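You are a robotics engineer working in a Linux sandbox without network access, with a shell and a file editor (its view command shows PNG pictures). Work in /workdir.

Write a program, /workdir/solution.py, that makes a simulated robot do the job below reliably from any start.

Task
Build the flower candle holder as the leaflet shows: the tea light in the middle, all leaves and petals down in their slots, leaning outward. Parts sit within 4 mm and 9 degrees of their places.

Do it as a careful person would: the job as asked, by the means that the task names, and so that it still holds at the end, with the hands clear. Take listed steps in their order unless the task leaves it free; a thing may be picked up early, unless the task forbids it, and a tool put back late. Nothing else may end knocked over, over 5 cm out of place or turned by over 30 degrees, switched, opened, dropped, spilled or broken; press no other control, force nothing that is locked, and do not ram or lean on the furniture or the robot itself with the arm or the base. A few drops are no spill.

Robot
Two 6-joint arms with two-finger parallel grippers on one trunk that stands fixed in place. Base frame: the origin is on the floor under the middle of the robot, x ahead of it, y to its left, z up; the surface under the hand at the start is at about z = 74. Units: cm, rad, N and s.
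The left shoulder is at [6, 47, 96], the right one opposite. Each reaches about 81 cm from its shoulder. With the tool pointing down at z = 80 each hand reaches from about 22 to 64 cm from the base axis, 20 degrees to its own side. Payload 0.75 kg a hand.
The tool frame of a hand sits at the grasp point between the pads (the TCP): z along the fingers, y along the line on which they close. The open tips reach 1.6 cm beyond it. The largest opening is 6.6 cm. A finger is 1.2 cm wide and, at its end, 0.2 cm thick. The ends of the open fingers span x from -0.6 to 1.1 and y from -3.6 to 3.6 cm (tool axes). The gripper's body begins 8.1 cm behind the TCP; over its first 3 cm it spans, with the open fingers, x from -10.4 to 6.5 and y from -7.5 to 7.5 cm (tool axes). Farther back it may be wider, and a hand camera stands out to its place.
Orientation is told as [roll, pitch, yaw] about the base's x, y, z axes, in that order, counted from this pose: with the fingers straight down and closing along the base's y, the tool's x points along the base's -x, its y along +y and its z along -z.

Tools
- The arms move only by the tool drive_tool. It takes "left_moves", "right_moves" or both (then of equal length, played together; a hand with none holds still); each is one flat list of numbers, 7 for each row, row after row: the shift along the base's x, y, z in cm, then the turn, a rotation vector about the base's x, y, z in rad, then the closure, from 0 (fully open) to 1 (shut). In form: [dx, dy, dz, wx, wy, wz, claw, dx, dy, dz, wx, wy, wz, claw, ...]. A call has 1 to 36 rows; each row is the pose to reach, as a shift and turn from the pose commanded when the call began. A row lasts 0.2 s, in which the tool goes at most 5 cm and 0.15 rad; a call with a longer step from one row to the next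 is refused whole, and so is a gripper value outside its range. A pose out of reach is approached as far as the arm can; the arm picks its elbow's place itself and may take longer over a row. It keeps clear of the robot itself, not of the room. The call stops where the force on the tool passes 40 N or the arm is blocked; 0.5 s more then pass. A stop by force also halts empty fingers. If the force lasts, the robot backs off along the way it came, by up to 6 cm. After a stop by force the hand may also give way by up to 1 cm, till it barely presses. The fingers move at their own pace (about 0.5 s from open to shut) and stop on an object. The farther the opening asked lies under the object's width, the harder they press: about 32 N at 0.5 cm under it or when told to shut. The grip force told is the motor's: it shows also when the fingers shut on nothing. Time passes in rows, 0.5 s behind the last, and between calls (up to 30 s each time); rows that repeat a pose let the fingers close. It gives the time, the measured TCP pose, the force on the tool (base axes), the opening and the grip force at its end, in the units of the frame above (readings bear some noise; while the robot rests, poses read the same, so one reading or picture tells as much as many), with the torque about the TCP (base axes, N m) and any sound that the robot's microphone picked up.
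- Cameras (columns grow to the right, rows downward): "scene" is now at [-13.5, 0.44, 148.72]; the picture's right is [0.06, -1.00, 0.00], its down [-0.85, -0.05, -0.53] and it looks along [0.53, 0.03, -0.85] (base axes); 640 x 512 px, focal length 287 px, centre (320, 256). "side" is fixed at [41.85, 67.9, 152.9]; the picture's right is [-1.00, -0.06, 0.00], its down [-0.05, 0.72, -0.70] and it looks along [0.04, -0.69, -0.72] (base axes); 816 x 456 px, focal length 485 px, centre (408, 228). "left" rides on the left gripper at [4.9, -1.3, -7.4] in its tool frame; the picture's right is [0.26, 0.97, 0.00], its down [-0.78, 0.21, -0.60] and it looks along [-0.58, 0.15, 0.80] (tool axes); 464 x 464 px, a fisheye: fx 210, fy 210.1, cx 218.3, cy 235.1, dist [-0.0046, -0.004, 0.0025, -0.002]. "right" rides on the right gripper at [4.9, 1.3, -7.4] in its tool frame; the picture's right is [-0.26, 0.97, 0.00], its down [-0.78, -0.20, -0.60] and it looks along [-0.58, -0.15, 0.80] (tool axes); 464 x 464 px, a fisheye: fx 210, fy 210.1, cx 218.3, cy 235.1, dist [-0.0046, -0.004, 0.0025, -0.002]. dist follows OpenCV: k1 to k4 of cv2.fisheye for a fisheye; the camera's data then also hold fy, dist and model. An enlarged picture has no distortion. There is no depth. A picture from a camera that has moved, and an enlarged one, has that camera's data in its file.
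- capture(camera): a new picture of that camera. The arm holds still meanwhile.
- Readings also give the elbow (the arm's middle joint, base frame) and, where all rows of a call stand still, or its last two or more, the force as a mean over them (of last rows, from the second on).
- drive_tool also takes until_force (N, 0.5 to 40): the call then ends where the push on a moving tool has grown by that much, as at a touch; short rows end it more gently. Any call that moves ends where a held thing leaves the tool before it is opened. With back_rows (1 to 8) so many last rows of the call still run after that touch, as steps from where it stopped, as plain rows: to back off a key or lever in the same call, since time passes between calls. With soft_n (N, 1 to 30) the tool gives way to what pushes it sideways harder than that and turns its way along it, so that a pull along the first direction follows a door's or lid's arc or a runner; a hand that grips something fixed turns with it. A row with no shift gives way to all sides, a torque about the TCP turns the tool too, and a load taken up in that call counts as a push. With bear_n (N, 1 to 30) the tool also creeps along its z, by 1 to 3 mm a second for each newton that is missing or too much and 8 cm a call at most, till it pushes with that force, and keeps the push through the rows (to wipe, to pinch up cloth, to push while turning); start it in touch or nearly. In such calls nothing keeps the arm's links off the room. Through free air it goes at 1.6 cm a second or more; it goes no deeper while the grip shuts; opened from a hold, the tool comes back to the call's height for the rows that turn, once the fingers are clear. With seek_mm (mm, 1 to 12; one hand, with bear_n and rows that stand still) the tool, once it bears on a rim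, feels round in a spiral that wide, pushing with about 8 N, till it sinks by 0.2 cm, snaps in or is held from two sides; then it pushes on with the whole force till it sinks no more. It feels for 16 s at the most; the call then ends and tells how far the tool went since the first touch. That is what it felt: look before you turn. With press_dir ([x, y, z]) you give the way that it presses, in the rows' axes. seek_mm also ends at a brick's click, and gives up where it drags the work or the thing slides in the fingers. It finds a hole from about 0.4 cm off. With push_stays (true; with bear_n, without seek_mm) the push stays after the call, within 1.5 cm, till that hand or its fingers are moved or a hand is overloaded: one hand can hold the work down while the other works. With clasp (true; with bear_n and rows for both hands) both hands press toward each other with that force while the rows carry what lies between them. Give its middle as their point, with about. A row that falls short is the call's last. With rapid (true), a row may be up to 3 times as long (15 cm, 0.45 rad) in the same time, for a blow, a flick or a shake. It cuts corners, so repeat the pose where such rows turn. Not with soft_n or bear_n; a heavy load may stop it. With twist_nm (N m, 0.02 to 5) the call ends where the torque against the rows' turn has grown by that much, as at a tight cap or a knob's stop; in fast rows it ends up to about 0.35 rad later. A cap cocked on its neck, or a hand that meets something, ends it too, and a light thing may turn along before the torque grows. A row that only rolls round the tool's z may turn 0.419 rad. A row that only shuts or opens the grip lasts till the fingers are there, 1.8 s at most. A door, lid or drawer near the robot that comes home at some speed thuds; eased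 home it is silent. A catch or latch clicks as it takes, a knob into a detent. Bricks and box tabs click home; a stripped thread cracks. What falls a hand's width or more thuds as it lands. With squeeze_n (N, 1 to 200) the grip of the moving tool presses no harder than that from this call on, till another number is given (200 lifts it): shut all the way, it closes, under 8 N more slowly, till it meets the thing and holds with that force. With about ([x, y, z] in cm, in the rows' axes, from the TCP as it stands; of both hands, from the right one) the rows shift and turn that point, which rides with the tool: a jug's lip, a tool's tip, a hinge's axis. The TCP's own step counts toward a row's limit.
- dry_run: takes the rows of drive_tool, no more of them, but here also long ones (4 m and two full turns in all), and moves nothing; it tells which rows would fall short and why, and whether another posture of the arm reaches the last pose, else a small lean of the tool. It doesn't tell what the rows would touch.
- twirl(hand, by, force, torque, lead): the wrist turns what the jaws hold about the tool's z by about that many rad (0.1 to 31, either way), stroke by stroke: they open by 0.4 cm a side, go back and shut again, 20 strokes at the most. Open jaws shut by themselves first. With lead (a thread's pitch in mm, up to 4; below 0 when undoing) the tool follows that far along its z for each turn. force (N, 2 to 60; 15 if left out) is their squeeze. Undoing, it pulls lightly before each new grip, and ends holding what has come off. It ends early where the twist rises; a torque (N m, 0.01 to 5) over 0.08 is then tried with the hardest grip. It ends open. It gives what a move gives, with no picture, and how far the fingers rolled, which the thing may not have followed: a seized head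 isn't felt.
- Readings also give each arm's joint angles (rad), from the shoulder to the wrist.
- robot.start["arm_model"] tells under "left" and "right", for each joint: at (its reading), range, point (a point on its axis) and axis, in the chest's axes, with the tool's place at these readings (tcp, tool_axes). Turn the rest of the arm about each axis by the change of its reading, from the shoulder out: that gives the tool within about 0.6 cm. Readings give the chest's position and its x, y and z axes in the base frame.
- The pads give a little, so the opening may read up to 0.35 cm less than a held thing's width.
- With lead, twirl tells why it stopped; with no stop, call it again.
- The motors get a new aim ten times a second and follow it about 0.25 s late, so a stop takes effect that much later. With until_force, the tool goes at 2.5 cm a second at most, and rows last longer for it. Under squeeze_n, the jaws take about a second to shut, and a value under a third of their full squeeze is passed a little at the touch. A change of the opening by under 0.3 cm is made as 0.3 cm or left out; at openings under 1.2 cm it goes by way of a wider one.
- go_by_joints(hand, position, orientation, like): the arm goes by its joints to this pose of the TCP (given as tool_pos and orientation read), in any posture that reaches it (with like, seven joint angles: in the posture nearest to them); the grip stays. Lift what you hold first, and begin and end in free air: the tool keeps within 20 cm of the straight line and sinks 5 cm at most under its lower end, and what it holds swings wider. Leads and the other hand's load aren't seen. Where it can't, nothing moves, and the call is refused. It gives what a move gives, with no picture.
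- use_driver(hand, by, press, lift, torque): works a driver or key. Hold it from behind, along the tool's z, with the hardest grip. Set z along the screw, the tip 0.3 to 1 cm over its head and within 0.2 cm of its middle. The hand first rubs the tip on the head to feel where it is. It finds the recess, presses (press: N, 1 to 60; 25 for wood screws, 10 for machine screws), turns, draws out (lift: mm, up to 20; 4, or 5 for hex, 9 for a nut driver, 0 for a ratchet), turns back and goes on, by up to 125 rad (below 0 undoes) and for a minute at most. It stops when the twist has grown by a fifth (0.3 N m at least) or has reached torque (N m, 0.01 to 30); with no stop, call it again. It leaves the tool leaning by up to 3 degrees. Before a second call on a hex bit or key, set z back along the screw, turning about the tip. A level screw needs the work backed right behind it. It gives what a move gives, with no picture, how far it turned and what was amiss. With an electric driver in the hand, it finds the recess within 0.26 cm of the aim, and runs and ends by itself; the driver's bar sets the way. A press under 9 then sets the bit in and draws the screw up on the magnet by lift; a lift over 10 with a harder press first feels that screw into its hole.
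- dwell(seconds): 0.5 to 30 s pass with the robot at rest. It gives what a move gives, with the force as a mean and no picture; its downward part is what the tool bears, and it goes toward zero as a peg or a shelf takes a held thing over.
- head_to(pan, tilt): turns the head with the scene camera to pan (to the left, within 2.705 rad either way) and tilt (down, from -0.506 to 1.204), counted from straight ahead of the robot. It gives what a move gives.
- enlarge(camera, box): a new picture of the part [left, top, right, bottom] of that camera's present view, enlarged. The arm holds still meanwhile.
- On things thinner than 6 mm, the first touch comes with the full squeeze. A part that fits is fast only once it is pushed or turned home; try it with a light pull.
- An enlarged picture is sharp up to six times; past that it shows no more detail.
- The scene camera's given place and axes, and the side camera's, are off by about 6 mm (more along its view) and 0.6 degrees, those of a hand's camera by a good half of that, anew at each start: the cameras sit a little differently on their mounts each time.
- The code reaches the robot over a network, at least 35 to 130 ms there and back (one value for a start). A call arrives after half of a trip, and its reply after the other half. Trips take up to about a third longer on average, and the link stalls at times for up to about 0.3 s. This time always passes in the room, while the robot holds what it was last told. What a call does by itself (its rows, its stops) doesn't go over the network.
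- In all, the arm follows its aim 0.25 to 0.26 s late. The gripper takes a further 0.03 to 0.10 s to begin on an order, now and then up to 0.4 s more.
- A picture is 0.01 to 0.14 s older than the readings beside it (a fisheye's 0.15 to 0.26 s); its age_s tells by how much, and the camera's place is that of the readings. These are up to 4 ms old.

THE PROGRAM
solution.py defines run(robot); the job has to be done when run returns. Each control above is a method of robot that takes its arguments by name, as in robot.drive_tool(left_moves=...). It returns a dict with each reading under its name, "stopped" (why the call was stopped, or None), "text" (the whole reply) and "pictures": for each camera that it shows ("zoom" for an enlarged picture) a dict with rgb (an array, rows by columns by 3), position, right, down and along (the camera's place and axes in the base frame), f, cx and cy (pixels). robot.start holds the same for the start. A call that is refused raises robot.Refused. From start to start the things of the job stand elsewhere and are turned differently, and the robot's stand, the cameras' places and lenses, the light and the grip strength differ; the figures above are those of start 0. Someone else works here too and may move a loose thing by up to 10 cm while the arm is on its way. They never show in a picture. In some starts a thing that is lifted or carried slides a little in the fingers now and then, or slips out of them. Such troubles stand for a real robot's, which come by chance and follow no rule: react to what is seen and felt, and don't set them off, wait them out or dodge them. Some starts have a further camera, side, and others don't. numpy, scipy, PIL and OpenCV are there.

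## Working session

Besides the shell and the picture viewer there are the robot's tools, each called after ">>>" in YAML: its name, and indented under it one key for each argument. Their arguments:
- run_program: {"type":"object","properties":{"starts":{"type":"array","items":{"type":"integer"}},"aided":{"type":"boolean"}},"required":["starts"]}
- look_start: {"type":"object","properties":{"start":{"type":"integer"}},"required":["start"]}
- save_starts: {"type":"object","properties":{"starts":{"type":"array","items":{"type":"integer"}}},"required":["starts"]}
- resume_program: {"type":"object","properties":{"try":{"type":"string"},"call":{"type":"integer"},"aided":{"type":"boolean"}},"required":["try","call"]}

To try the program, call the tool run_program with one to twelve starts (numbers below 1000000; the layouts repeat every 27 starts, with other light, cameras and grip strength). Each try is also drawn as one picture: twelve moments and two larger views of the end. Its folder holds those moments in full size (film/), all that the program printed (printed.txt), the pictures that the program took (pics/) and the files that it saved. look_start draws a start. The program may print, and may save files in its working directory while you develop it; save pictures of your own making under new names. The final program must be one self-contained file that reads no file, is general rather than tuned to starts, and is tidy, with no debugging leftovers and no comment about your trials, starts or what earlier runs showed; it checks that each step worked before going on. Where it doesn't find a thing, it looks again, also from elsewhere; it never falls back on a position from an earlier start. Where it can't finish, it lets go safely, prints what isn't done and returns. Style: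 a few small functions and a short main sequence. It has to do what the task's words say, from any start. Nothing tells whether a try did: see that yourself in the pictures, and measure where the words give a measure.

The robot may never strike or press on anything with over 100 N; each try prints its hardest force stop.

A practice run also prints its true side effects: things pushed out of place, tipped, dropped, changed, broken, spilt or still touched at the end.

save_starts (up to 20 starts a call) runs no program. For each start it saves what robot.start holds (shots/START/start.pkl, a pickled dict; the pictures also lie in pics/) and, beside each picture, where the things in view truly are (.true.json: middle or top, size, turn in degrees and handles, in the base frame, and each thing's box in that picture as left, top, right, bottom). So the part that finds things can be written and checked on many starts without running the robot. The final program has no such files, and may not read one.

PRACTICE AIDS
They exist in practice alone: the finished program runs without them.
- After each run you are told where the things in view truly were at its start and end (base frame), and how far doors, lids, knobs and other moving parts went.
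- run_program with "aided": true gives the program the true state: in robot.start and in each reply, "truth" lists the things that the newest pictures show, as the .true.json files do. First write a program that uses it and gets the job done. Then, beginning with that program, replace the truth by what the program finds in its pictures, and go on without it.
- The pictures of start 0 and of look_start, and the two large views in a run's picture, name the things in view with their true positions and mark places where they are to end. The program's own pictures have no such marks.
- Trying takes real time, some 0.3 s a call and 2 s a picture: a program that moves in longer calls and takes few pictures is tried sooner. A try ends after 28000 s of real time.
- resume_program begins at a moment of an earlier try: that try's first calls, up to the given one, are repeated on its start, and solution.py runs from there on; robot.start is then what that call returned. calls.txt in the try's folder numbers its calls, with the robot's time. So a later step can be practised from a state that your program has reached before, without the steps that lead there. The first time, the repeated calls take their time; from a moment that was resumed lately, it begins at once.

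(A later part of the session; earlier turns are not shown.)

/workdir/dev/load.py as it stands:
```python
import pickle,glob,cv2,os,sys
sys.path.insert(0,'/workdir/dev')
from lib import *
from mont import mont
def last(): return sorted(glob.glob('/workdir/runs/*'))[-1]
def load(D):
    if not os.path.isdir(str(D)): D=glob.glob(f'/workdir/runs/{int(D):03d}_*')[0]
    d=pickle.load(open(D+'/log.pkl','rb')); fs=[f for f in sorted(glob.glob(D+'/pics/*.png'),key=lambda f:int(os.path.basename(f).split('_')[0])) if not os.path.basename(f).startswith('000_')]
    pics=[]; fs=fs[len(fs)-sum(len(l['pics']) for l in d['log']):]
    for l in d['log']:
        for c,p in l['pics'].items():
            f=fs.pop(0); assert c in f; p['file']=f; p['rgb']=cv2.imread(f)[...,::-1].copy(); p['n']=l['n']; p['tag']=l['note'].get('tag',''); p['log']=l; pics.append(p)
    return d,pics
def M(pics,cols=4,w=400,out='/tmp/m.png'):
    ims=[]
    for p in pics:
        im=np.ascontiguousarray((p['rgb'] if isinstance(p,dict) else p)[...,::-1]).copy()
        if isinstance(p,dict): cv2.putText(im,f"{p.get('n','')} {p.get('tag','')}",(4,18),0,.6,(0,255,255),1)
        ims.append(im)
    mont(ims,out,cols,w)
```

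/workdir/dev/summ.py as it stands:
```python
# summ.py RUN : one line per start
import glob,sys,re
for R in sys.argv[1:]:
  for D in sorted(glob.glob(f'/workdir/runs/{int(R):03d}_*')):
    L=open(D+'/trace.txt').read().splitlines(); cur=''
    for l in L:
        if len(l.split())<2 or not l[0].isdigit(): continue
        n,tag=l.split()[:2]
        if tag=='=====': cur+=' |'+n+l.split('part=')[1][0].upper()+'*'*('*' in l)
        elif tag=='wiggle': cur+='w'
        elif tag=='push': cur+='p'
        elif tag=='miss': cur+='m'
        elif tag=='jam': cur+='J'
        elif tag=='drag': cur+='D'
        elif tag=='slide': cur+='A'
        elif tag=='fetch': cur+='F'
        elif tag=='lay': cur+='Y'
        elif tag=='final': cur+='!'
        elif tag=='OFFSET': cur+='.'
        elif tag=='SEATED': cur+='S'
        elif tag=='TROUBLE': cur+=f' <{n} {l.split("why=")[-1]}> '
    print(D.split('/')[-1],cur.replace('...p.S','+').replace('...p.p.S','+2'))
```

```bash
cd /workdir; python dev/summ.py 48 | sed -E 's/(<[0-9]+ (left arm cannot reach|no leaf is in view)[^>]*> +(\|[0-9]+L\*?Y? *)?){4,}/ ...REPEAT.../' | cut -c1-1100; cat dev/dbg.py; cat dev/show2.py; cat dev/core.py
```

```text
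048_start200 D |43T*.. <70 injected slip>  |80T*+ |120L...w.p.S |167L+ |208L+ |251L.. <274 injected slip>  |284L*FY |315L*+ |355L+ |398P.. <424 injected slip>  |434P* <443 the petal is not where it was>  |468P*F <468 the petal is out of reach>  <501 no petal at [62. 40.]>  |522P* <529 the petal is not where it was>  |550P*+ |595P+ |636P+ |680P...w.p.S |727P...pS <760 injected slip> !!!
048_start201 D |42T*...m..p.S |91L+ |132L+ |173L. <198 injected slip>  |208L*+ |252L+ |295L+ |334P...w.p.S |377P+ |418P...m..p.S |466P <484 injected slip>  |494P*...m..p.S |545P. <570 injected slip>  |580P*FY |615P*+!!!
048_start202 AD |71T*...m..p.S |116L <131 injected slip>  |140L*FY |172L*FY |207L*+ |247L+ |286L <304 injected slip>  |314L*+ |356L...m..w.p.S |409L+ |450P+ |493P...w <520 injected slip>  |530P*...w.p.S |574P+ |615P+ |656P+!!!
048_start203 AD |72T*...w <99 injected slip>  |109T*...m..p.S |158L+ |199L+ |238L...m..w.p.S |290L+2 |334L+ |375P...w.p.S |418P+ |457P+ |498P <516 injected slip>  |526P*FY |559P*+ |601P+!!!
048_start204 D |44T* <62 injected slip>  |72T*...w.p.S |116L...w.p.S |163L...m..p.S |209L...m..w.p.S |259L...m..p.p.S |314L+ |355P...pS <385 injected slip>  |391P <409 injected slip>  |419P*+ |459P+ |498P+ |539P+!!!
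048_start205 D |45T*.. <69 injected slip>  |79T*...m..w.p.S |130LJJ+ |177L. <201 the leaf has shifted in the fingers> + |233LJ...m..m..p.S |292LJJJ...w.p.S |345LJJ+ |390P+ |429P+ |470P+ |513P...w.p.S |556P...m <586 injected slip>  |596P*FY |629P*+!!!
048_start206 AD |69T*...m <99 injected slip>  |109T*...m..w.m..w.p.S |171L...w.p.S |216L+ |257L+ |298L <315 injected slip>  |324L*FY <353 left arm stopped: stopped in row 7 (left hand): the force on the tool passed its limit at >  <362 left arm stopped: stopped in row 7 (left hand): the force on the tool passed its limit at >  |372L*FY |405L*FY |435L*FY |465L*FY <490 the leaf does not come to lie right>  |500L*FY |530L*FY |560L*FY |591L*FY <615 the leaf does not come to lie right>  |625L*FY |655L*FY |685L*F <697 left arm stopped: stopped in row 4 (left hand): the force on the tool passed its limit at >  |707L*FY |739L*FY |771L*FY |800L*FY <827 the leaf does not come to lie right>  |837L*FY |867L* <875 left arm stopped: stopped in row 6 (left hand): the force on the tool passed its limit at >  |885L*FY <909 left arm cannot reach [46.9 43.1 75. ]> Y <923 left arm cannot reach [28.9 43.1 75. ]> Y <937 left arm cannot reach [28.9 43.1 75. ]> Y <951 left arm cannot reach [28.9 43.1 75. ]> Y <965 left arm cannot reach [28.9 43.1 75. ]> Y <979 left arm cannot reach [28.9 43.1 75. ]> Y <993 
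048_start207 D |44T*+ |84L...pS <115 injected slip>  |121L <136 injected slip>  |145L*FY |182L*FY <208 left arm cannot reach [31.8 18.6 75.1]> Y <223 left arm cannot reach [37.8 42.6 75.1]> Y <238 left arm cannot reach [37.8 42.6 75.1]> Y <253 left arm cannot reach [37.8 42.6 75.1]> Y <268 left arm cannot reach [37.8 42.6 75.1]> Y <283 left arm cannot reach [37.8 42.6 75.1]> Y <298 left arm cannot reach [37.8 42.6 75.1]> Y <313 left arm cannot reach [37.8 42.6 75.1]> Y <328 left arm cannot reach [37.8 42.6 75.1]> Y <343 left arm cannot reach [37.8 42.6 75.1]> Y <358 left arm cannot reach [37.8 42.6 75.1]> Y <373 left arm cannot reach [37.8 42.6 75.1]> Y <388 left arm cannot reach [37.8 42.6 75.1]> Y <403 left arm cannot reach [37.8 42.6 75.1]> Y <418 left arm cannot reach [37.8 42.6 75.1]> Y <433 left arm cannot reach [37.8 42.6 75.1]> Y <448 left arm cannot reach [37.8 42.6 75.1]> Y <463 left arm cannot reach [37.8 42.6 75.1]> Y <478 left arm cannot reach [37.8 42.6 75.1]> Y <493 left arm cannot reach [37.8 42.6 75.1]> Y <508 left arm cannot reach [37.8 42.6 75.1]> Y <523 left arm c
048_start208 AD |70T*...w.p.S |114L...w.p.S |159L+ |202L <217 injected slip>  |226L*FY |261L*+ |301L <320 injected slip>  |330L*F <335 the leaf is not where it was>  |347L*F <354 the leaf is not where it was>  |372L...w.p.S  ...REPEAT...
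048_start209 D |42T*...w.p.S |84L <103 injected slip>  |112L*FY |146L*FY |179L*+ |219L.. <245 injected slip>  |255L*...w.p.p.S |307L...w.p.p.S |355L...w.p.S |402L <417 injected slip>  |426L*F <441 the fingers have missed the leaf>  |451L*F <460 the leaf is not where it was>  |481L*FY |515L*FY |550L*FY |582L*FY <611 the leaf does not come to lie right>  |621L*FY |655L*FY |686L*FY |718L*FY <745 the leaf does not come to lie right>  |755L*FY <781 left arm cannot reach [35.7 19.  75.4]> Y <796 left arm cannot reach [35.7 31.  75.4]> Y <811 left arm cannot reach [35.7 31.  75.4]> Y <826 left arm cannot reach [35.7 31.  75.4]> Y <841 left arm cannot reach [35.7 31.  75.4]> Y <856 left arm cannot reach [35.7 31.  75.4]> Y <871 left arm cannot reach [35.7 31.  75.4]> Y <886 left arm cannot reach [35.7 31.  75.4]> Y <901 left arm cannot reach [35.7 31.  75.4]> Y <916 left arm cannot reach [35.7 31.  75.4]> Y <931 left arm cannot reach [35.7 31.  75.4]> Y <946 left arm cannot reach [35.7 31.  75.4]> Y <961 left arm cannot reach [35.7 31.  75.4]> Y <976 left arm cannot reach [35.7 31.  75.4]> Y

import pickle, time, traceback
np.set_printoptions(precision=2,suppress=True,linewidth=200)
OUT=open('trace.txt','w'); LOG=[]; NOTES=[]; PIC=[0]
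class Spy:
    def __init__(s,robot):
        s.r=robot; s.start=dict(robot.start); s.Refused=robot.Refused
        if 'arm_model' not in s.start or 'left' not in s.start.get('pictures',{}):
            s.start.update(robot.dwell(seconds=.5)); s.start['chest position']=[0,0,96.]
            s.start['arm_model']={h:dict(point=[0,[6,47*k,0]]) for h,k in(('left',1),('right',-1))}
            s.start['pictures']={h:dict(f=210,cx=218.3,cy=235.1) for h in('left','right')}
    def __getattr__(s,name):
        def f(**k):
            r=getattr(s.r,name)(**k)
            LOG.append(dict(n=len(LOG)+1,call=name,args=k,reply={a:b for a,b in r.items() if a!='pictures'},pics={c:{a:b for a,b in p.items() if a!='rgb'} for c,p in r['pictures'].items()},note={}))
            odd=[a for a in r if 'reach' in a or 'short' in a]
            if odd or r.get('stopped'): print(len(LOG),'!!',odd,r.get('stopped'))
            return r
        return f
_vi=View.__init__
def _init(s,picture,gain=1.0,mount=(0,0,0)):
    _vi(s,picture,gain,mount); s.n=len(LOG)
    if LOG: LOG[-1]['note'].update(gain=gain,mount=mount)
View.__init__=_init
_pl=Arm.play
def _play(s,path,*a,**k):
    q0=s.angles
    try: _pl(s,path,*a,**k)
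    finally: LOG[-1]['note'].update(hand=s.hand,cmd=s.command.copy(),q=s.angles,q0=q0,tool=s.tool)
Arm.play=_play
def trace(tag,G=None,view=None,shapes=None,**k):
    f=lambda v:(f"{v[:3,3]} {np.degrees(turn_of(v)).round(1)}" if getattr(v,'shape',0)==(4,4) else f'{v:.2f}' if isinstance(v,float) else str(v))
    print(len(LOG),tag,'' if G is None else f(G),*[f'{a}={f(v)}' for a,v in k.items() if a!='pose'],file=OUT,flush=True)
    NOTES.append(dict(n=len(LOG),tag=tag,G=G,view=getattr(view,'n',None),shapes=shapes and [tuple(x) for x in shapes],**k))
SNAP=globals().get('SNAP',0)
def snap(arm,half=45):
    if not SNAP: return
    trace('snap',None,view=arm.look([80,100,360,380]))
_run=run
def run(robot):
    try: _run(Spy(robot))
    except Exception: print(''.join(l for l in traceback.format_exc().splitlines(True) if '^^' not in l)[-600:])
    finally:
        print('calls',len(LOG),'pictures',sum(len(l['pics']) for l in LOG),'clock',[l['reply'].get('clock') for l in LOG if 'clock' in l['reply']][-1:],'cpu',round(time.process_time()))
        pickle.dump(dict(start={a:b for a,b in robot.start.items() if a!='pictures'},log=LOG,notes=NOTES),open('log.pkl','wb'))
# show2.py RUN start:n[c|r] ...
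from core import *
out=[];C={}
for a in sys.argv[2:]:
    s,a=a.split(':')
    if s not in C: C[s]=trial(f'/workdir/runs/{int(sys.argv[1]):03d}_start{s}')
    d,V=C[s]; n=int(a.rstrip('cr')); v=V[n]
    N=[x for x in d['notes'] if x['view']==n and x['shapes']] if 'r' not in a else []
    im=draw(v,[([Shape(*s) for s in x['shapes']],x.get('pose',x['G'])) for x in N],reach=.05); cv2.putText(im,f'{s}:{n}',(5,40),0,1.4,(255,255,0),2); out.append(im)
    if 'c' in a: out.append(cv2.resize(PAL[v.classes],None,fx=2,fy=2,interpolation=0))
k=min(len(out),4 if len(out)>6 or len(out)==4 else 3); M(out,k,min(560,1600//k))
import load as LD, pickle, glob, sys, os, time
for f in sorted(glob.glob('/workdir/src/[a-z]_*.py')): exec(compile(open(f).read(),f,'exec'))
np.set_printoptions(precision=3,suppress=True,linewidth=170)
M=LD.M
PAL=np.array([[255,0,0],[0,0,0],[90,90,90],[0,0,255],[255,255,255],[160,80,0],[255,255,0],[0,200,0],[255,0,200]],np.uint8)
def draw(view,items,k=2,reach=.1):
    im=cv2.resize(np.clip(view.rgb,0,255).astype(np.uint8),None,fx=k,fy=k)
    for shapes,G in items:
        for sh in shapes:
            X,n,_=outline(view,sh,G)
            for u in view.project(apply(G,X)): cv2.circle(im,tuple(((u+.5)*k-.5).round().astype(int)),1,(255,0,0),-1)
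            X,n,e,_=match_edges(view,sh,G,reach)
            for u in e: cv2.circle(im,tuple(((u+.5)*k-.5).round().astype(int)),1,(0,255,255),-1)
    return im
def pe(G): return f"{G[:3,3].round(3)} {np.degrees(turn_of(G)).round(1)}"
def trial(no):
    d,P=LD.load(no); V={}
    for p in P:
        if 'gain' in p['log']['note']: V[p['n']]=p
    class Views(dict):
        def __missing__(s,n): p=V[n]; s[n]=View(p,p['log']['note']['gain'],p['log']['note']['mount']); s[n].raw=p; return s[n]
    return d,Views()
def trace(*a,**k): pass
```

```bash
cd /workdir; cat src/j_stray.py; grep -n "trace" src/*.py | cut -c1-200
```

```text
# ---------------------------------------------------------------- things that lie loose

LAYING_SQUEEZE = 10


def reach_to(arms, place):
    return max(np.linalg.norm((place - arm.shoulder)[:2]) for arm in arms)


def gap_to(points, place):
    return np.linalg.norm((points - place)[:, :2], axis=1).min()


def see_lying(view, part, near):
    """The pose of a loose thing, from among all the ways in which it may lie near a place."""
    def cover(where):
        template = template_of(view, part.shape, where)
        return np.sum(template * inside - 0.5 * (template > 0) * outside)

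    def settle(start):
        slid = slide_onto(view, part.shape, start, 4)
        sight = apply(slid, part.waist) - view.camera[:3, 3]
        return slide_onto(view, part.shape, pose(sight * (start - slid)[2, 3] / min(sight[2], -3)) @ slid, 1)

    inside, outside = np.isin(view.classes, part.shape.inside), np.isin(view.classes, part.shape.outside)
    rests = part.rests + [pose(-part.waist * (1, 1, 0))] * (part is not LIGHT)
    starts = [upright((*near[:2], floor), yaw) @ rest for rest in rests
              for floor, yaw in zip(itertools.cycle((TABLE_TOP, BASE_TOP)), np.radians(range(0, 360, 10)))]
    if part is LIGHT:
        starts = [start for start in starts if apply(inverse(start), view.camera[:3, 3])[2] > 2]
    starts = sorted(map(settle, starts), key=cover, reverse=True)
    slack = (10, 10, 0.1 if part is LIGHT else 10, 2, 2, 2)
    fits = [fit([view], [part.shape], start, slack, (.8, .6, .4, .3, .2, .1, .05), part.waist) for start in starts[:12]]
    where, share = max(fits, key=lambda found: found[1] + cover(found[0]) / max(1, cover(starts[0]))
                       + 0.2 * min(0, lowest_point(part, found[0]) - TABLE_TOP + 0.5))
    trace('lying', where, share=share, tilt=np.degrees(np.arccos(where[2, 2])), roll=np.degrees(np.arcsin(where[2, 1])), low=lowest_point(part, where), view=view, shapes=[part.shape])
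    if share < 0.55:
        raise Trouble(f'the {part.name} is not clearly seen')
    return where


def look_for(arm, flower, part, near, obstacles):
    """Looks at a place from above, and from other sides if the thing doesn't show clearly."""
    def cost(tool):
        sight = np.linspace(near, apply(tool, CAMERA), 10)[2:]
        blocked = np.mean(np.linalg.norm(sight[:, None] - obstacles, axis=2).min(1) < 2)
        return (arm.strain(tool) + crowding(tool, obstacles, FULL_OPENING) + 10 * (1 + tool[2, 2]) + 6 * blocked
                + 0.2 * abs(arm.solve(tool)[5]))

    tools = [aim(near, bearing(arm, near) + turn, pitch) @ pose((0, 0, -back))
             for turn in range(-150, 151, 30) for pitch in (8, 16, 26, 36) for back in (7, 10)]
    costs = np.array([cost(tool) for tool in tools]) + np.resize((0, 1), len(tools))
    arm.open()
    for _ in range(4):
        if costs.min() == np.inf:
            break
        tool = tools[costs.argmin()]
        arm.travel(tool)
        try:
            return see_lying(flower.hidden_in(arm.look()), part, near)
        except Trouble:
            costs += [3 * (1 + other[:3, 0] @ tool[:3, 0]) for other in tools]
    raise Trouble(f'no {part.name} at {near[:2].round()}')


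def lies_ready(part, where):
    """Whether a thing lies the way from which it can be taken to be put in."""
    return where[2, :3] @ part.rests[0][2, :3] > np.cos(np.radians(22))


def laying_path(part, rest, hold):
    """Tool poses that lay a held thing down in a way of resting, at the origin.

    If the hand can't lean that far, the thing's end is drawn over the table so that it swings between the pads.
    """
    way, pinch, where, tools = np.sign(lean_of(rest @ hold)), apply(hold, PAD), rest, []
    while len(tools) < 20:
        for swing in range(0, 240, 3):
            tool = where @ swung(way * swing, pinch) @ hold
            if apply(tool, BODY)[:, 2].min() > 2.5 and abs(lean_of(tool)) < 72:
                break
        tools.insert(0, pose((way * 0.5 * len(tools), 0, 0)) @ tool)
        if swing == 0:
            break
        turned = swung(way * 8, (0, 0, 0)) @ where
        edge = part.solid[apply(turned, part.solid)[:, 2].argmin()]
        where = pose(apply(where, edge) * (1, 1, 0) - apply(turned, edge)) @ turned
    return tools


def free_place(arm, tools, obstacles):
    """A pose on the table about which the arm can take some tool poses with ease."""
    def remoteness(spot):
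        return (max(0, 13 - gap_to(obstacles, spot)) + 0.3 * max(0, abs(reach_to([arm], spot) - 38) - 6)
                + 0.05 * np.linalg.norm(spot - arm.tool[:3, 3]))

    def cost(place):
        strain = sum(arm.strain_near(place @ tool) for tool in tools) + remoteness(place[:3, 3]) / 4
        return strain if strain == np.inf else strain + sum(crowding(place @ tool, obstacles, 5, 0) for tool in tools)

    spots = sorted(box(range(28, 47, 3), range(-44, 45, 4), (TABLE_TOP,)), key=remoteness)[:10]
    return min((upright(spot, yaw) for spot in spots for yaw in np.radians(range(0, 360, 15))), key=cost)


def lay_down(arm, obstacles):
    """Lays the held thing on a free part of the table: ready to be taken or, failing that, ready to be turned."""
    part = arm.part
    paths = [laying_path(part, rest, arm.hold) for rest in part.rests]
    path, again = min(paths, key=lambda tools: max(len(tools), 10)), aim((0, 0, 2.5), 0, 10 if part is LIGHT else -38)
    place = free_place(arm, [path[0], path[len(path) // 2], path[-1], again], obstacles)
    trace('lay', place, lean=lean_of(part.rests[0] @ arm.hold), steps=len(path), first=lean_of(path[0]), last=lean_of(path[-1]), rest=[p is path for p in paths].index(True))
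    arm.travel(raised(place, 1.5) @ path[0])
    if len(path) > 1:
        arm.squeeze(LAYING_SQUEEZE)
    for tool in path[1:]:
        arm.move(raised(place, 0.8) @ tool, 0.7, free=False)
        trace('  laying', None, width=arm.opening, force=arm.reading[arm.hand + '_force'][2], z=(arm.tool - place @ tool)[2, 3], snap=snap(arm))
    arm.touch_down()
    trace('  laid', None, z=(arm.tool - place @ path[-1])[2, 3], snap=snap(arm))
    arm.open(arm.opening + 1.5)
    arm.move(raised(arm.tool, 4), 1)
    return np.r_[place[:2, 3], LYING_HEIGHT]
src/d_arm.py:143:            trace('  down', None, depth=depth, lag=self.tool[2, 3] - start[2, 3] + depth, force=push)
src/d_arm.py:185:        trace('shut', None, width=self.opening)
src/e_find.py:119:    trace('survey', None, base=middle, stock=[len(v) for v in stock.values()], strays=[np.round(v)[:, :2].tolist() if v else 0 for v in strays.values()], view=view)
src/e_find.py:173:        trace('base', found, share=share, moved=(found - self.pose)[:3, 3], yaw=np.degrees(yaw), view=view, shapes=self.shapes())
src/e_find.py:181:        if share > 0: trace('  flower', found, share=share, moved=(found - self.pose)[:3, 3])
src/e_find.py:192:        trace('  track', None, share=share, rel=inverse(self.pose) @ found, view=views[0], shapes=self.shapes(), pose=found)
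src/f_pick.py:112:    trace('loose', where, share=share, moved=(where - guess)[:3, 3], view=view, shapes=[shape])
src/f_pick.py:127:    trace('  held', None, share=share, tries=len(tries), rel=inverse(guess @ pose(part.waist)) @ where @ pose(part.waist), view=views[0], shapes=[part.shape], pose=where)
src/f_pick.py:181:        trace('plan', None, cost=self.best([grip], seat)[0], hand=arm.hand, width=grip.width, lean=lean_of(self.part.rests[0] @ grip.hold), slope=np.degrees(np.arccos(-(self.where @ 
src/f_pick.py:187:        trace('grip', inverse(self.where @ grip.hold) @ arm.tool)
src/f_pick.py:206:        trace('out', None, shift=shift, cost=cost(shift), straight=cost(np.zeros(3)))
src/f_pick.py:219:                trace('lift', None, rise=arm.tool[2, 3] - straight[2, 3], width=arm.opening)
src/f_pick.py:223:                trace('jam')
src/h_place.py:29:        trace('OFFSET', self.offset, end=apply(self.offset, (0, 0, -self.part.depth - self.slot[2, 3])))
src/h_place.py:63:                trace('wiggle')
src/h_place.py:69:            trace('miss')
src/h_place.py:75:            trace('push', None, force=force)
src/h_place.py:93:    trace('SEATED', off, share=share, view=view, shapes=[part.shape], pose=where)
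src/j_stray.py:37:    trace('lying', where, share=share, tilt=np.degrees(np.arccos(where[2, 2])), roll=np.degrees(np.arcsin(where[2, 1])), low=lowest_point(part, where), view=view, shapes=[part.shape]
src/j_stray.py:112:    trace('lay', place, lean=lean_of(part.rests[0] @ arm.hold), steps=len(path), first=lean_of(path[0]), last=lean_of(path[-1]), rest=[p is path for p in paths].index(True))
src/j_stray.py:118:        trace('  laying', None, width=arm.opening, force=arm.reading[arm.hand + '_force'][2], z=(arm.tool - place @ tool)[2, 3], snap=snap(arm))
src/j_stray.py:120:    trace('  laid', None, z=(arm.tool - place @ path[-1])[2, 3], snap=snap(arm))
src/k_base.py:22:    trace('slide', None, at=picking.where[:3, 3], way=way, hand=arm.hand)
src/k_base.py:59:    trace('drag', None, base=base, goal=goal, azimuth=azimuth, pitch=pitch, hand=arm.hand)
src/z_main.py:85:        trace('=====', None, part=part.name, cost=costs[row, column], number=numbers[column])
src/z_main.py:106:            trace('=====', None, part=part.name + '*', cost=ways[picking, number], number=number, ready=lies_ready(part, where), hand=picking.arm.hand)
src/z_main.py:112:            trace('fetch')
src/z_main.py:171:            trace('final', None, shows=np.round([shows(view, part, self.flower.pose @ slot @ SLOUCH) for slot in part.slots], 2))
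src/z_main.py:200:            trace('TROUBLE', None, why=str(trouble)[:90])
```

```bash
cd /workdir; for s in 206 207 209; do echo == $s; grep -E "^[0-9]+ (lying|plan|lay |=====|shut|TROUBLE|INJECT|out )" runs/048_start$s/trace.txt | awk -v s=$s '(s==206&&$1>300&&$1<925)||(s==207&&$1>125&&$1<225)||(s==209&&(($1>95&&$1<200)||($1>410&&$1<800)))' | grep -v "=====" | sed 's/hand=left//; s/share=/sh=/' | cut -c1-130; done
```

```text
== 206
302 plan  cost=0.00  width=3.00 lean=-26.00 slope=18.71 roll=0.00 flip=False crowd=0
309 shut  width=2.79
314 INJECT  at=[45.02 21.03 89.95]
315 TROUBLE  why=injected slip
324 lying [61.03 18.45 75.81] [ -18.6 -146.2  -11.9] sh=0.76 tilt=146.57 roll=4.61 low=74.09
329 plan  cost=16.87  width=1.20 lean=196.00 slope=36.56 roll=12.00 flip=False crowd=0.76
336 shut  width=1.16
336 out  shift=[0. 0. 0.] cost=0.00 straight=0.00
337 lay [46. 44. 74.] [ 0.  0. 75.] lean=196.00 steps=1 first=36.00 last=36.00 rest=1
353 TROUBLE  why=left arm stopped: stopped in row 7 (left hand): the force on the tool passed its limit at 
362 TROUBLE  why=left arm stopped: stopped in row 7 (left hand): the force on the tool passed its limit at 
372 lying [46.01 46.16 75.29] [  92.3 -122.8   20. ] sh=0.90 tilt=150.94 roll=3.29 low=73.44
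377 plan  cost=7.95  width=1.20 lean=116.00 slope=42.57 roll=0.00 flip=False crowd=0.30
384 shut  width=1.09
384 out  shift=[0. 0. 0.] cost=0.00 straight=0.00
385 lay [37. 44. 74.] [  -0.   -0. -135.] lean=116.00 steps=7 first=68.00 last=44.00 rest=0
405 lying [39.6  45.38 74.9 ] [  36.4   84.5 -133.5] sh=0.91 tilt=68.18 roll=-50.23 low=73.69
410 plan  cost=4.44  width=0.60 lean=50.62 slope=30.24 roll=60.00 flip=False crowd=0.18
419 shut  width=0.37
419 out  shift=[0. 0. 0.] cost=0.00 straight=0.00
420 lay [28. 44. 74.] [ 0.  0. 75.] lean=46.79 steps=1 first=21.08 last=21.08 rest=3
435 lying [26.54 40.83 74.84] [-60.9  19.3  39.8] sh=0.93 tilt=62.47 roll=-42.98 low=73.79
440 plan  cost=4.33  width=0.60 lean=50.62 slope=31.24 roll=60.00 flip=False crowd=0.03
449 shut  width=0.34
449 out  shift=[0. 0. 0.] cost=0.00 straight=0.00
450 lay [28. 44. 74.] [ 0.  0. 45.] lean=47.38 steps=1 first=21.95 last=21.95 rest=3
465 lying [24.31 41.71 74.88] [-53.   35.3  12. ] sh=0.95 tilt=63.57 roll=-43.04 low=73.81
470 plan  cost=6.17  width=0.60 lean=62.62 slope=40.18 roll=60.00 flip=False crowd=2.22
477 shut  width=0.37
477 out  shift=[0. 0. 0.] cost=0.00 straight=0.00
478 lay [40. 44. 74.] [  0.   0. 120.] lean=61.54 steps=1 first=29.12 last=29.12 rest=3
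490 TROUBLE  why=the leaf does not come to lie right
500 lying [41.21 41.76 74.8 ] [-66.5 -14.6  85.3] sh=0.97 tilt=61.10 roll=-45.62 low=73.71
505 plan  cost=4.36  width=0.60 lean=50.62 slope=32.80 roll=60.00 flip=False crowd=0
514 shut  width=0.37
514 out  shift=[0. 0. 0.] cost=0.00 straight=0.00
515 lay [28. 44. 74.] [ 0.  0. 45.] lean=49.06 steps=1 first=22.46 last=22.46 rest=3
530 lying [24.52 41.6  74.87] [-53.   34.8  12.7] sh=0.92 tilt=63.30 roll=-42.91 low=73.82
535 plan  cost=5.39  width=0.60 lean=50.62 slope=33.33 roll=50.00 flip=False crowd=1.01
544 shut  width=0.37
544 out  shift=[0. 0. 0.] cost=0.00 straight=0.00
545 lay [28. 44. 74.] [ 0.  0. 60.] lean=49.45 steps=1 first=26.73 last=26.73 rest=3
560 lying [25.82 41.02 74.83] [-58.4  24.9  30.2] sh=0.94 tilt=62.60 roll=-42.93 low=73.77
565 plan  cost=4.45  width=0.60 lean=50.62 slope=30.30 roll=60.00 flip=False crowd=0.18
574 shut  width=0.34
574 out  shift=[0. 0. 0.] cost=0.00 straight=0.00
575 lay [28. 44. 74.] [ 0.  0. 90.] lean=50.79 steps=1 first=23.58 last=23.58 rest=3
591 lying [26.73 40.02 74.76] [-60.5   4.8  49.9] sh=0.74 tilt=58.60 roll=-46.37 low=73.64
596 plan  cost=4.38  width=0.60 lean=50.62 slope=33.09 roll=60.00 flip=False crowd=0.01
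605 shut  width=0.37
605 out  shift=[0. 0. 0.] cost=0.00 straight=0.00
606 lay [28. 44. 74.] [ 0.  0. 60.] lean=48.00 steps=1 first=22.43 last=22.43 rest=3
615 TROUBLE  why=the leaf does not come to lie right
625 lying [25.38 40.93 74.88] [-57.6  25.8  28.1] sh=0.96 tilt=62.36 roll=-42.94 low=73.82
630 plan  cost=4.23  width=0.60 lean=62.62 slope=37.03 roll=60.00 flip=False crowd=0.42
639 shut  width=0.37
639 out  shift=[0. 0. 0.] cost=0.00 straight=0.00
640 lay [40. 44. 74.] [  0.   0. 120.] lean=60.54 steps=1 first=27.50 last=27.50 rest=3
655 lying [41.23 41.64 74.82] [-67.  -16.8  87. ] sh=0.84 tilt=61.71 roll=-46.35 low=73.74
660 plan  cost=4.42  width=0.60 lean=50.62 slope=34.34 roll=60.00 flip=False crowd=0
669 shut  width=0.37
669 out  shift=[0. 0. 0.] cost=0.00 straight=0.00
670 lay [28. 44. 74.] [ 0.  0. 45.] lean=49.15 steps=1 first=22.79 last=22.79 rest=3
685 lying [24.65 41.81 74.87] [-53.7  33.9  14.2] sh=0.95 tilt=63.33 roll=-43.08 low=73.82
690 plan  cost=5.22  width=0.60 lean=50.62 slope=33.77 roll=50.00 flip=False crowd=0.83
697 TROUBLE  why=left arm stopped: stopped in row 4 (left hand): the force on the tool passed its limit at 
707 lying [24.86 41.81 75.  ] [-53.9  34.4  14. ] sh=0.94 tilt=63.76 roll=-43.14 low=73.91
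712 plan  cost=8.44  width=0.60 lean=62.62 slope=39.33 roll=70.00 flip=False crowd=4.53
721 shut  width=0.31
721 out  shift=[0. 0. 0.] cost=0.00 straight=0.00
722 lay [40. 44. 74.] [  0.   0. 135.] lean=60.61 steps=1 first=19.30 last=19.30 rest=3
739 lying [41.97 42.05 74.76] [-66.5 -26.6  98.8] sh=0.94 tilt=61.75 roll=-47.02 low=73.68
744 plan  cost=3.95  width=0.60 lean=62.62 slope=37.83 roll=70.00 flip=False crowd=0.11
753 shut  width=0.37
753 out  shift=[0. 0. 0.] cost=0.00 straight=0.00
754 lay [40. 44. 74.] [  0.   0. 120.] lean=61.64 steps=1 first=20.44 last=20.44 rest=3
771 lying [41.54 41.59 74.77] [-67.2 -15.8  87. ] sh=0.90 tilt=61.70 roll=-45.78 low=73.69
776 plan  cost=4.00  width=0.60 lean=62.62 slope=37.90 roll=70.00 flip=False crowd=0.16
785 shut  width=0.37
785 out  shift=[0. 0. 0.] cost=0.00 straight=0.00
786 lay [40. 44. 74.] [  0.   0. 120.] lean=61.78 steps=1 first=20.80 last=20.80 rest=3
800 lying [40.92 41.49 74.83] [-67.3 -15.9  86.9] sh=0.86 tilt=61.81 roll=-45.87 low=73.76
805 plan  cost=4.03  width=0.60 lean=62.62 slope=38.28 roll=70.00 flip=False crowd=0.17
814 shut  width=0.37
814 out  shift=[0. 0. 0.] cost=0.00 straight=0.00
815 lay [40. 44. 74.] [  0.   0. 120.] lean=61.85 steps=1 first=20.55 last=20.55 rest=3
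827 TROUBLE  why=the leaf does not come to lie right
837 lying [41.28 41.6  74.81] [-66.8 -16.   87.1] sh=0.94 tilt=61.29 roll=-45.68 low=73.73
842 plan  cost=3.95  width=0.60 lean=62.62 slope=38.13 roll=70.00 flip=False crowd=0.09
851 shut  width=0.37
851 out  shift=[0. 0. 0.] cost=0.00 straight=0.00
852 lay [40. 44. 74.] [  0.   0. 120.] lean=62.19 steps=1 first=20.24 last=20.24 rest=3
867 lying [46.66 36.01 75.41] [-40.7  19.5  96.8] sh=0.92 tilt=39.65 roll=-8.70 low=74.26
872 plan  cost=30.43  width=3.00 lean=-33.87 slope=40.76 roll=7.76 flip=False crowd=27.44
875 TROUBLE  why=left arm stopped: stopped in row 6 (left hand): the force on the tool passed its limit at 
885 lying [49.92 36.96 74.86] [-68.8 -18.2  87. ] sh=0.86 tilt=63.51 roll=-47.65 low=73.80
890 plan  cost=4.06  width=0.60 lean=50.62 slope=21.78 roll=50.00 flip=False crowd=0.06
899 shut  width=0.31
899 out  shift=[0. 0. 0.] cost=0.00 straight=0.00
900 lay [46. 44. 74.] [0. 0. 0.] lean=49.33 steps=7 first=1.33 last=172.33 rest=0
909 TROUBLE  why=left arm cannot reach [46.9 43.1 75. ]
915 lay [28. 44. 74.] [0. 0. 0.] lean=49.33 steps=7 first=1.33 last=172.33 rest=0
923 TROUBLE  why=left arm cannot reach [28.9 43.1 75. ]
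== 207
130 shut  width=2.89
135 INJECT  at=[35.33  7.14 89.84]
136 TROUBLE  why=injected slip
145 lying [25.54 21.52 76.16] [  44.9 -148.6   11.5] sh=0.96 tilt=154.20 roll=-0.92 low=74.19
150 plan  cost=7.97  width=1.20 lean=124.00 slope=31.07 roll=0.00 flip=False crowd=0
157 shut  width=1.09
157 out  shift=[0. 0. 0.] cost=0.00 straight=0.00
158 lay [31. 28. 74.] [ 0.  0. 90.] lean=124.00 steps=8 first=68.00 last=43.00 rest=0
182 lying [30.9  25.17 75.29] [-70.2   0.4  63.2] sh=0.98 tilt=66.13 roll=-47.51 low=74.15
187 plan  cost=3.59  width=0.60 lean=62.62 slope=31.39 roll=50.00 flip=False crowd=0
196 shut  width=0.35
196 out  shift=[0. 0. 0.] cost=0.00 straight=0.00
197 lay [31. 20. 74.] [0. 0. 0.] lean=66.19 steps=8 first=10.19 last=189.19 rest=0
208 TROUBLE  why=left arm cannot reach [31.8 18.6 75.1]
214 lay [37. 44. 74.] [0. 0. 0.] lean=66.19 steps=8 first=10.19 last=189.19 rest=0
223 TROUBLE  why=left arm cannot reach [37.8 42.6 75.1]
== 209
97 shut  width=2.81
102 INJECT  at=[34.18 -6.97 89.98]
103 TROUBLE  why=injected slip
112 lying [ 21.53 -21.48  75.49] [-172.8  -23.3  -41.7] sh=0.94 tilt=153.13 roll=2.81 low=73.55
118 plan  cost=13.29 hand=right width=1.20 lean=180.00 slope=21.52 roll=0.00 flip=False crowd=0.02
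125 shut  width=1.13
125 out  shift=[0. 0. 0.] cost=0.00 straight=0.00
126 lay [ 31. -20.  74.] [ -0.  -0. -90.] lean=180.00 steps=1 first=20.00 last=20.00 rest=1
146 lying [ 30.94 -22.47  75.87] [-115.  -113.7  -26.3] sh=0.88 tilt=155.51 roll=1.29 low=73.85
151 plan  cost=7.60 hand=right width=1.20 lean=116.00 slope=41.30 roll=0.00 flip=False crowd=0
158 shut  width=1.10
158 out  shift=[0. 0. 0.] cost=0.00 straight=0.00
159 lay [ 31. -28.  74.] [ -0.  -0. -90.] lean=116.00 steps=7 first=68.00 last=44.00 rest=0
179 lying [ 30.1  -25.63  74.75] [ 33.5  36.3 -84. ] sh=0.94 tilt=44.74 roll=-1.27 low=73.72
184 plan  cost=0.05 hand=right width=3.00 lean=-26.00 slope=24.40 roll=0.00 flip=False crowd=0
191 shut  width=2.81
191 out  shift=[0. 0. 0.] cost=0.00 straight=0.00
411 shut  width=2.81
416 INJECT  at=[49.84 11.51 89.76]
417 TROUBLE  why=injected slip
426 lying [56.07 10.93 75.48] [ -0.4  72.9 -74.6] sh=0.79 tilt=67.02 roll=-38.88 low=73.81
431 plan  cost=64.00  width=1.20 lean=44.00 slope=39.75 roll=24.00 flip=True crowd=58.79
440 shut  width=0.00
441 TROUBLE  why=the fingers have missed the leaf
451 lying [56.01 10.77 75.27] [ -7.5  72.2 -89. ] sh=0.89 tilt=64.38 roll=-48.71 low=74.22
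456 plan  cost=3.57  width=0.60 lean=62.62 slope=30.83 roll=60.00 flip=False crowd=0
460 TROUBLE  why=the leaf is not where it was
481 lying [55.51 10.62 75.15] [-10.9  71.4 -87.2] sh=0.81 tilt=64.37 roll=-49.93 low=74.10
486 plan  cost=5.30  width=0.60 lean=62.62 slope=36.63 roll=60.00 flip=False crowd=1.23
495 shut  width=0.38
495 out  shift=[0. 0. 0.] cost=0.00 straight=0.00
496 lay [31. 20. 74.] [ 0.  0. 75.] lean=64.79 steps=1 first=29.62 last=29.62 rest=3
515 lying [31.02 16.98 75.42] [-65.3   6.9  45.7] sh=0.85 tilt=63.71 roll=-49.75 low=74.36
520 plan  cost=4.23  width=0.60 lean=62.62 slope=38.00 roll=60.00 flip=False crowd=0.39
529 shut  width=0.40
529 out  shift=[0. 0. 0.] cost=0.00 straight=0.00
530 lay [31. 20. 74.] [ 0.  0. 75.] lean=63.82 steps=1 first=29.79 last=29.79 rest=3
550 lying [31.28 16.88 75.49] [-65.5   5.8  44.6] sh=0.82 tilt=63.87 roll=-50.98 low=74.43
555 plan  cost=4.41  width=0.60 lean=50.62 slope=34.12 roll=70.00 flip=True crowd=0
562 shut  width=0.38
562 out  shift=[0. 0. 0.] cost=0.00 straight=0.00
563 lay [34. 20. 74.] [ 0.  0. 75.] lean=51.59 steps=1 first=18.54 last=18.54 rest=3
582 lying [33.1  17.73 75.37] [-65.9  20.3  35.2] sh=0.92 tilt=67.73 roll=-47.51 low=74.09
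587 plan  cost=4.10  width=0.60 lean=62.62 slope=34.30 roll=70.00 flip=False crowd=0.41
596 shut  width=0.38
596 out  shift=[0. 0. 0.] cost=0.00 straight=0.00
597 lay [31. 20. 74.] [ 0.  0. 75.] lean=61.06 steps=1 first=19.94 last=19.94 rest=3
611 TROUBLE  why=the leaf does not come to lie right
621 lying [31.   17.26 75.47] [-67.1   7.3  49.3] sh=0.86 tilt=65.10 roll=-48.78 low=74.43
626 plan  cost=4.04  width=0.60 lean=62.62 slope=33.71 roll=60.00 flip=False crowd=0.37
635 shut  width=0.40
635 out  shift=[0. 0. 0.] cost=0.00 straight=0.00
636 lay [31. 20. 74.] [ 0.  0. 75.] lean=62.69 steps=1 first=29.37 last=29.37 rest=3
655 lying [30.8  17.26 75.4 ] [-65.5   7.4  45.4] sh=0.84 tilt=63.95 roll=-49.73 low=74.34
660 plan  cost=3.99  width=0.60 lean=62.62 slope=33.66 roll=70.00 flip=False crowd=0.32
669 shut  width=0.38
669 out  shift=[0. 0. 0.] cost=0.00 straight=0.00
670 lay [31. 20. 74.] [ 0.  0. 75.] lean=60.67 steps=1 first=19.31 last=19.31 rest=3
686 lying [30.63 16.76 75.46] [-65.    8.3  42.2] sh=0.83 tilt=63.86 roll=-50.38 low=74.40
691 plan  cost=4.40  width=0.60 lean=50.62 slope=33.92 roll=70.00 flip=True crowd=0
698 shut  width=0.38
698 out  shift=[0. 0. 0.] cost=0.00 straight=0.00
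699 lay [31. 20. 74.] [ 0.  0. 60.] lean=48.30 steps=1 first=17.72 last=17.72 rest=3
718 lying [30.12 17.68 75.39] [-62.2  26.6  24.6] sh=0.95 tilt=67.07 roll=-47.26 low=74.16
723 plan  cost=4.23  width=0.60 lean=50.62 slope=28.54 roll=60.00 flip=False crowd=0.02
732 shut  width=0.40
732 out  shift=[0. 0. 0.] cost=0.00 straight=0.00
733 lay [31. 20. 74.] [ 0.  0. 60.] lean=48.36 steps=1 first=22.27 last=22.27 rest=3
745 TROUBLE  why=the leaf does not come to lie right
755 lying [29.97 18.18 75.33] [-59.4  30.2  16.7] sh=0.93 tilt=66.40 roll=-47.50 low=74.17
760 plan  cost=3.47  width=0.60 lean=62.62 slope=27.91 roll=50.00 flip=False crowd=0
769 shut  width=0.32
769 out  shift=[0. 0. 0.] cost=0.00 straight=0.00
770 lay [34. 20. 74.] [0. 0. 0.] lean=60.61 steps=9 first=-3.39 last=183.61 rest=0
781 TROUBLE  why=left arm cannot reach [35.7 19.  75.4]
787 lay [34. 32. 74.] [0. 0. 0.] lean=60.61 steps=9 first=-3.39 last=183.61 rest=0
796 TROUBLE  why=left arm cannot reach [35.7 31.  75.4]
```

```bash
cd /workdir; awk '$1>=318&&$1<=372' runs/048_start208/trace.txt | grep -v "  flower\|  held\|  track" | cut -c1-190; echo; awk '$1>=415&&$1<=450' runs/048_start208/trace.txt | cut -c1-190; echo; awk '$1>=337&&$1<=372' runs/048_start206/trace.txt | cut -c1-190; sed -n 336,364p runs/048_start206/calls.txt | tr '\n' ';'
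```

```text
319 INJECT  at=[29.66  1.84 90.05]
320 TROUBLE  why=injected slip
325 survey  base=[35.5  0.  76.4] stock=[0, 1, 5] strays=[0, 0, 0]
326 survey  base=[35.5  0.  76.4] stock=[0, 1, 5] strays=[0, [[23.0, 4.0]], 0]
330 lying [17.78  4.06 76.95] [-170.1   -4.8  -53.6] share=0.78 tilt=145.01 roll=-0.58 low=75.35
330 =====  part=leaf* cost=13.78 number=None ready=False hand=left
330 fetch 
335 loose [17.91  3.53 77.06] [-170.1   -4.8  -53.6] share=0.01 moved=[ 0.13 -0.54  0.11]
335 TROUBLE  why=the leaf is not where it was
342 survey  base=[35.5  0.  76.4] stock=[0, 1, 5] strays=[0, 0, 0]
343 survey  base=[35.5  0.  76.4] stock=[0, 1, 5] strays=[0, [[23.0, 4.0]], 0]
347 lying [17.99  3.34 75.72] [170.8   3.2  42.5] share=0.77 tilt=151.77 roll=4.37 low=73.80
347 =====  part=leaf* cost=27.56 number=None ready=False hand=right
350 fetch 
354 loose [17.54  3.42 75.14] [170.6   5.3  37.3] share=0.25 moved=[-0.46  0.08 -0.57]
354 TROUBLE  why=the leaf is not where it was
361 survey  base=[35.5  0.  76.4] stock=[0, 1, 5] strays=[0, 0, 0]
362 survey  base=[35.5  0.  76.4] stock=[0, 1, 5] strays=[0, [[23.0, 4.0]], 0]
367 survey  base=[35.   -0.75 76.4 ] stock=[0, 1, 4] strays=[0, [[23.0, 4.0]], 0]
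372 survey  base=[32.5   1.75 76.4 ] stock=[0, 0, 5] strays=[0, [[61.0, 43.0]], 0]
372 =====  part=leaf cost=0.08 number=2

417 survey  base=[35.5   0.25 76.4 ] stock=[0, 0, 5] strays=[0, 0, 0]
418 survey  base=[35.5   0.25 76.4 ] stock=[0, 0, 5] strays=[0, [[24.0, 4.0]], 0]
423 survey  base=[34.75 -0.25 76.4 ] stock=[0, 0, 4] strays=[0, [[23.0, 4.0]], 0]
428 survey  base=[32.25  2.   76.4 ] stock=[0, 0, 5] strays=[0, 0, 0]
428 TROUBLE  why=no leaf is in view
433 survey  base=[35.5   0.25 76.4 ] stock=[0, 0, 5] strays=[0, 0, 0]
434 survey  base=[35.5   0.25 76.4 ] stock=[0, 0, 5] strays=[0, [[23.0, 4.0]], 0]
439 survey  base=[34.75 -0.25 76.4 ] stock=[0, 0, 4] strays=[0, [[23.0, 4.0]], 0]
444 survey  base=[32.5   1.75 76.4 ] stock=[0, 0, 5] strays=[0, 0, 0]
444 TROUBLE  why=no leaf is in view
449 survey  base=[35.5   0.25 76.4 ] stock=[0, 0, 5] strays=[0, 0, 0]
450 survey  base=[35.5   0.25 76.4 ] stock=[0, 0, 5] strays=[0, [[23.0, 4.0]], 0]

337 lay [46. 44. 74.] [ 0.  0. 75.] lean=196.00 steps=1 first=36.00 last=36.00 rest=1
341   down  depth=0.25 lag=0.07 force=3.20
342   down  depth=0.50 lag=0.05 force=3.70
343   down  depth=0.75 lag=0.09 force=3.40
344   down  depth=1.00 lag=0.11 force=2.90
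345   down  depth=1.25 lag=0.08 force=3.60
346   down  depth=1.50 lag=0.32 force=7.40
347   laid  z=0.20 snap=None
353 TROUBLE  why=left arm stopped: stopped in row 7 (left hand): the force on the tool passed its limit at 
359 survey  base=[35.5  -1.25 76.4 ] stock=[0, 1, 5] strays=[0, [[46.0, 44.0]], 0]
362 TROUBLE  why=left arm stopped: stopped in row 7 (left hand): the force on the tool passed its limit at 
368 survey  base=[35.5  -1.25 76.4 ] stock=[0, 1, 5] strays=[0, [[46.0, 45.0]], 0]
372 lying [46.01 46.16 75.29] [  92.3 -122.8   20. ] share=0.90 tilt=150.94 roll=3.29 low=73.44
372 =====  part=leaf* cost=12.21 number=None ready=False hand=left
372 fetch 
336 496.9 s drive_tool;337 499.5 s drive_tool;338 502.1 s drive_tool;339 506.1 s drive_tool;340 508.4 s drive_tool;341 509.8 s drive_tool;342 511.4 s drive_tool;343 513.0 s drive_tool;344 514.5 s drive_tool;345 516.1 s drive_tool;346 517.7 s drive_tool;347 519.2 s drive_tool;348 520.6 s drive_tool;349 523.0 s drive_tool;350 524.5 s drive_tool;351 526.7 s drive_tool;352 530.9 s drive_tool;353 532.6 s drive_tool;354 534.2 s drive_tool;355 536.6 s drive_tool;356 537.4 s go_by_joints;357 539.0 s drive_tool;358 539.7 s go_by_joints;359 539.8 s enlarge;360 541.2 s drive_tool;361 543.6 s drive_tool;362 545.4 s drive_tool;363 547.0 s drive_tool;364 549.4 s drive_tool;
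```

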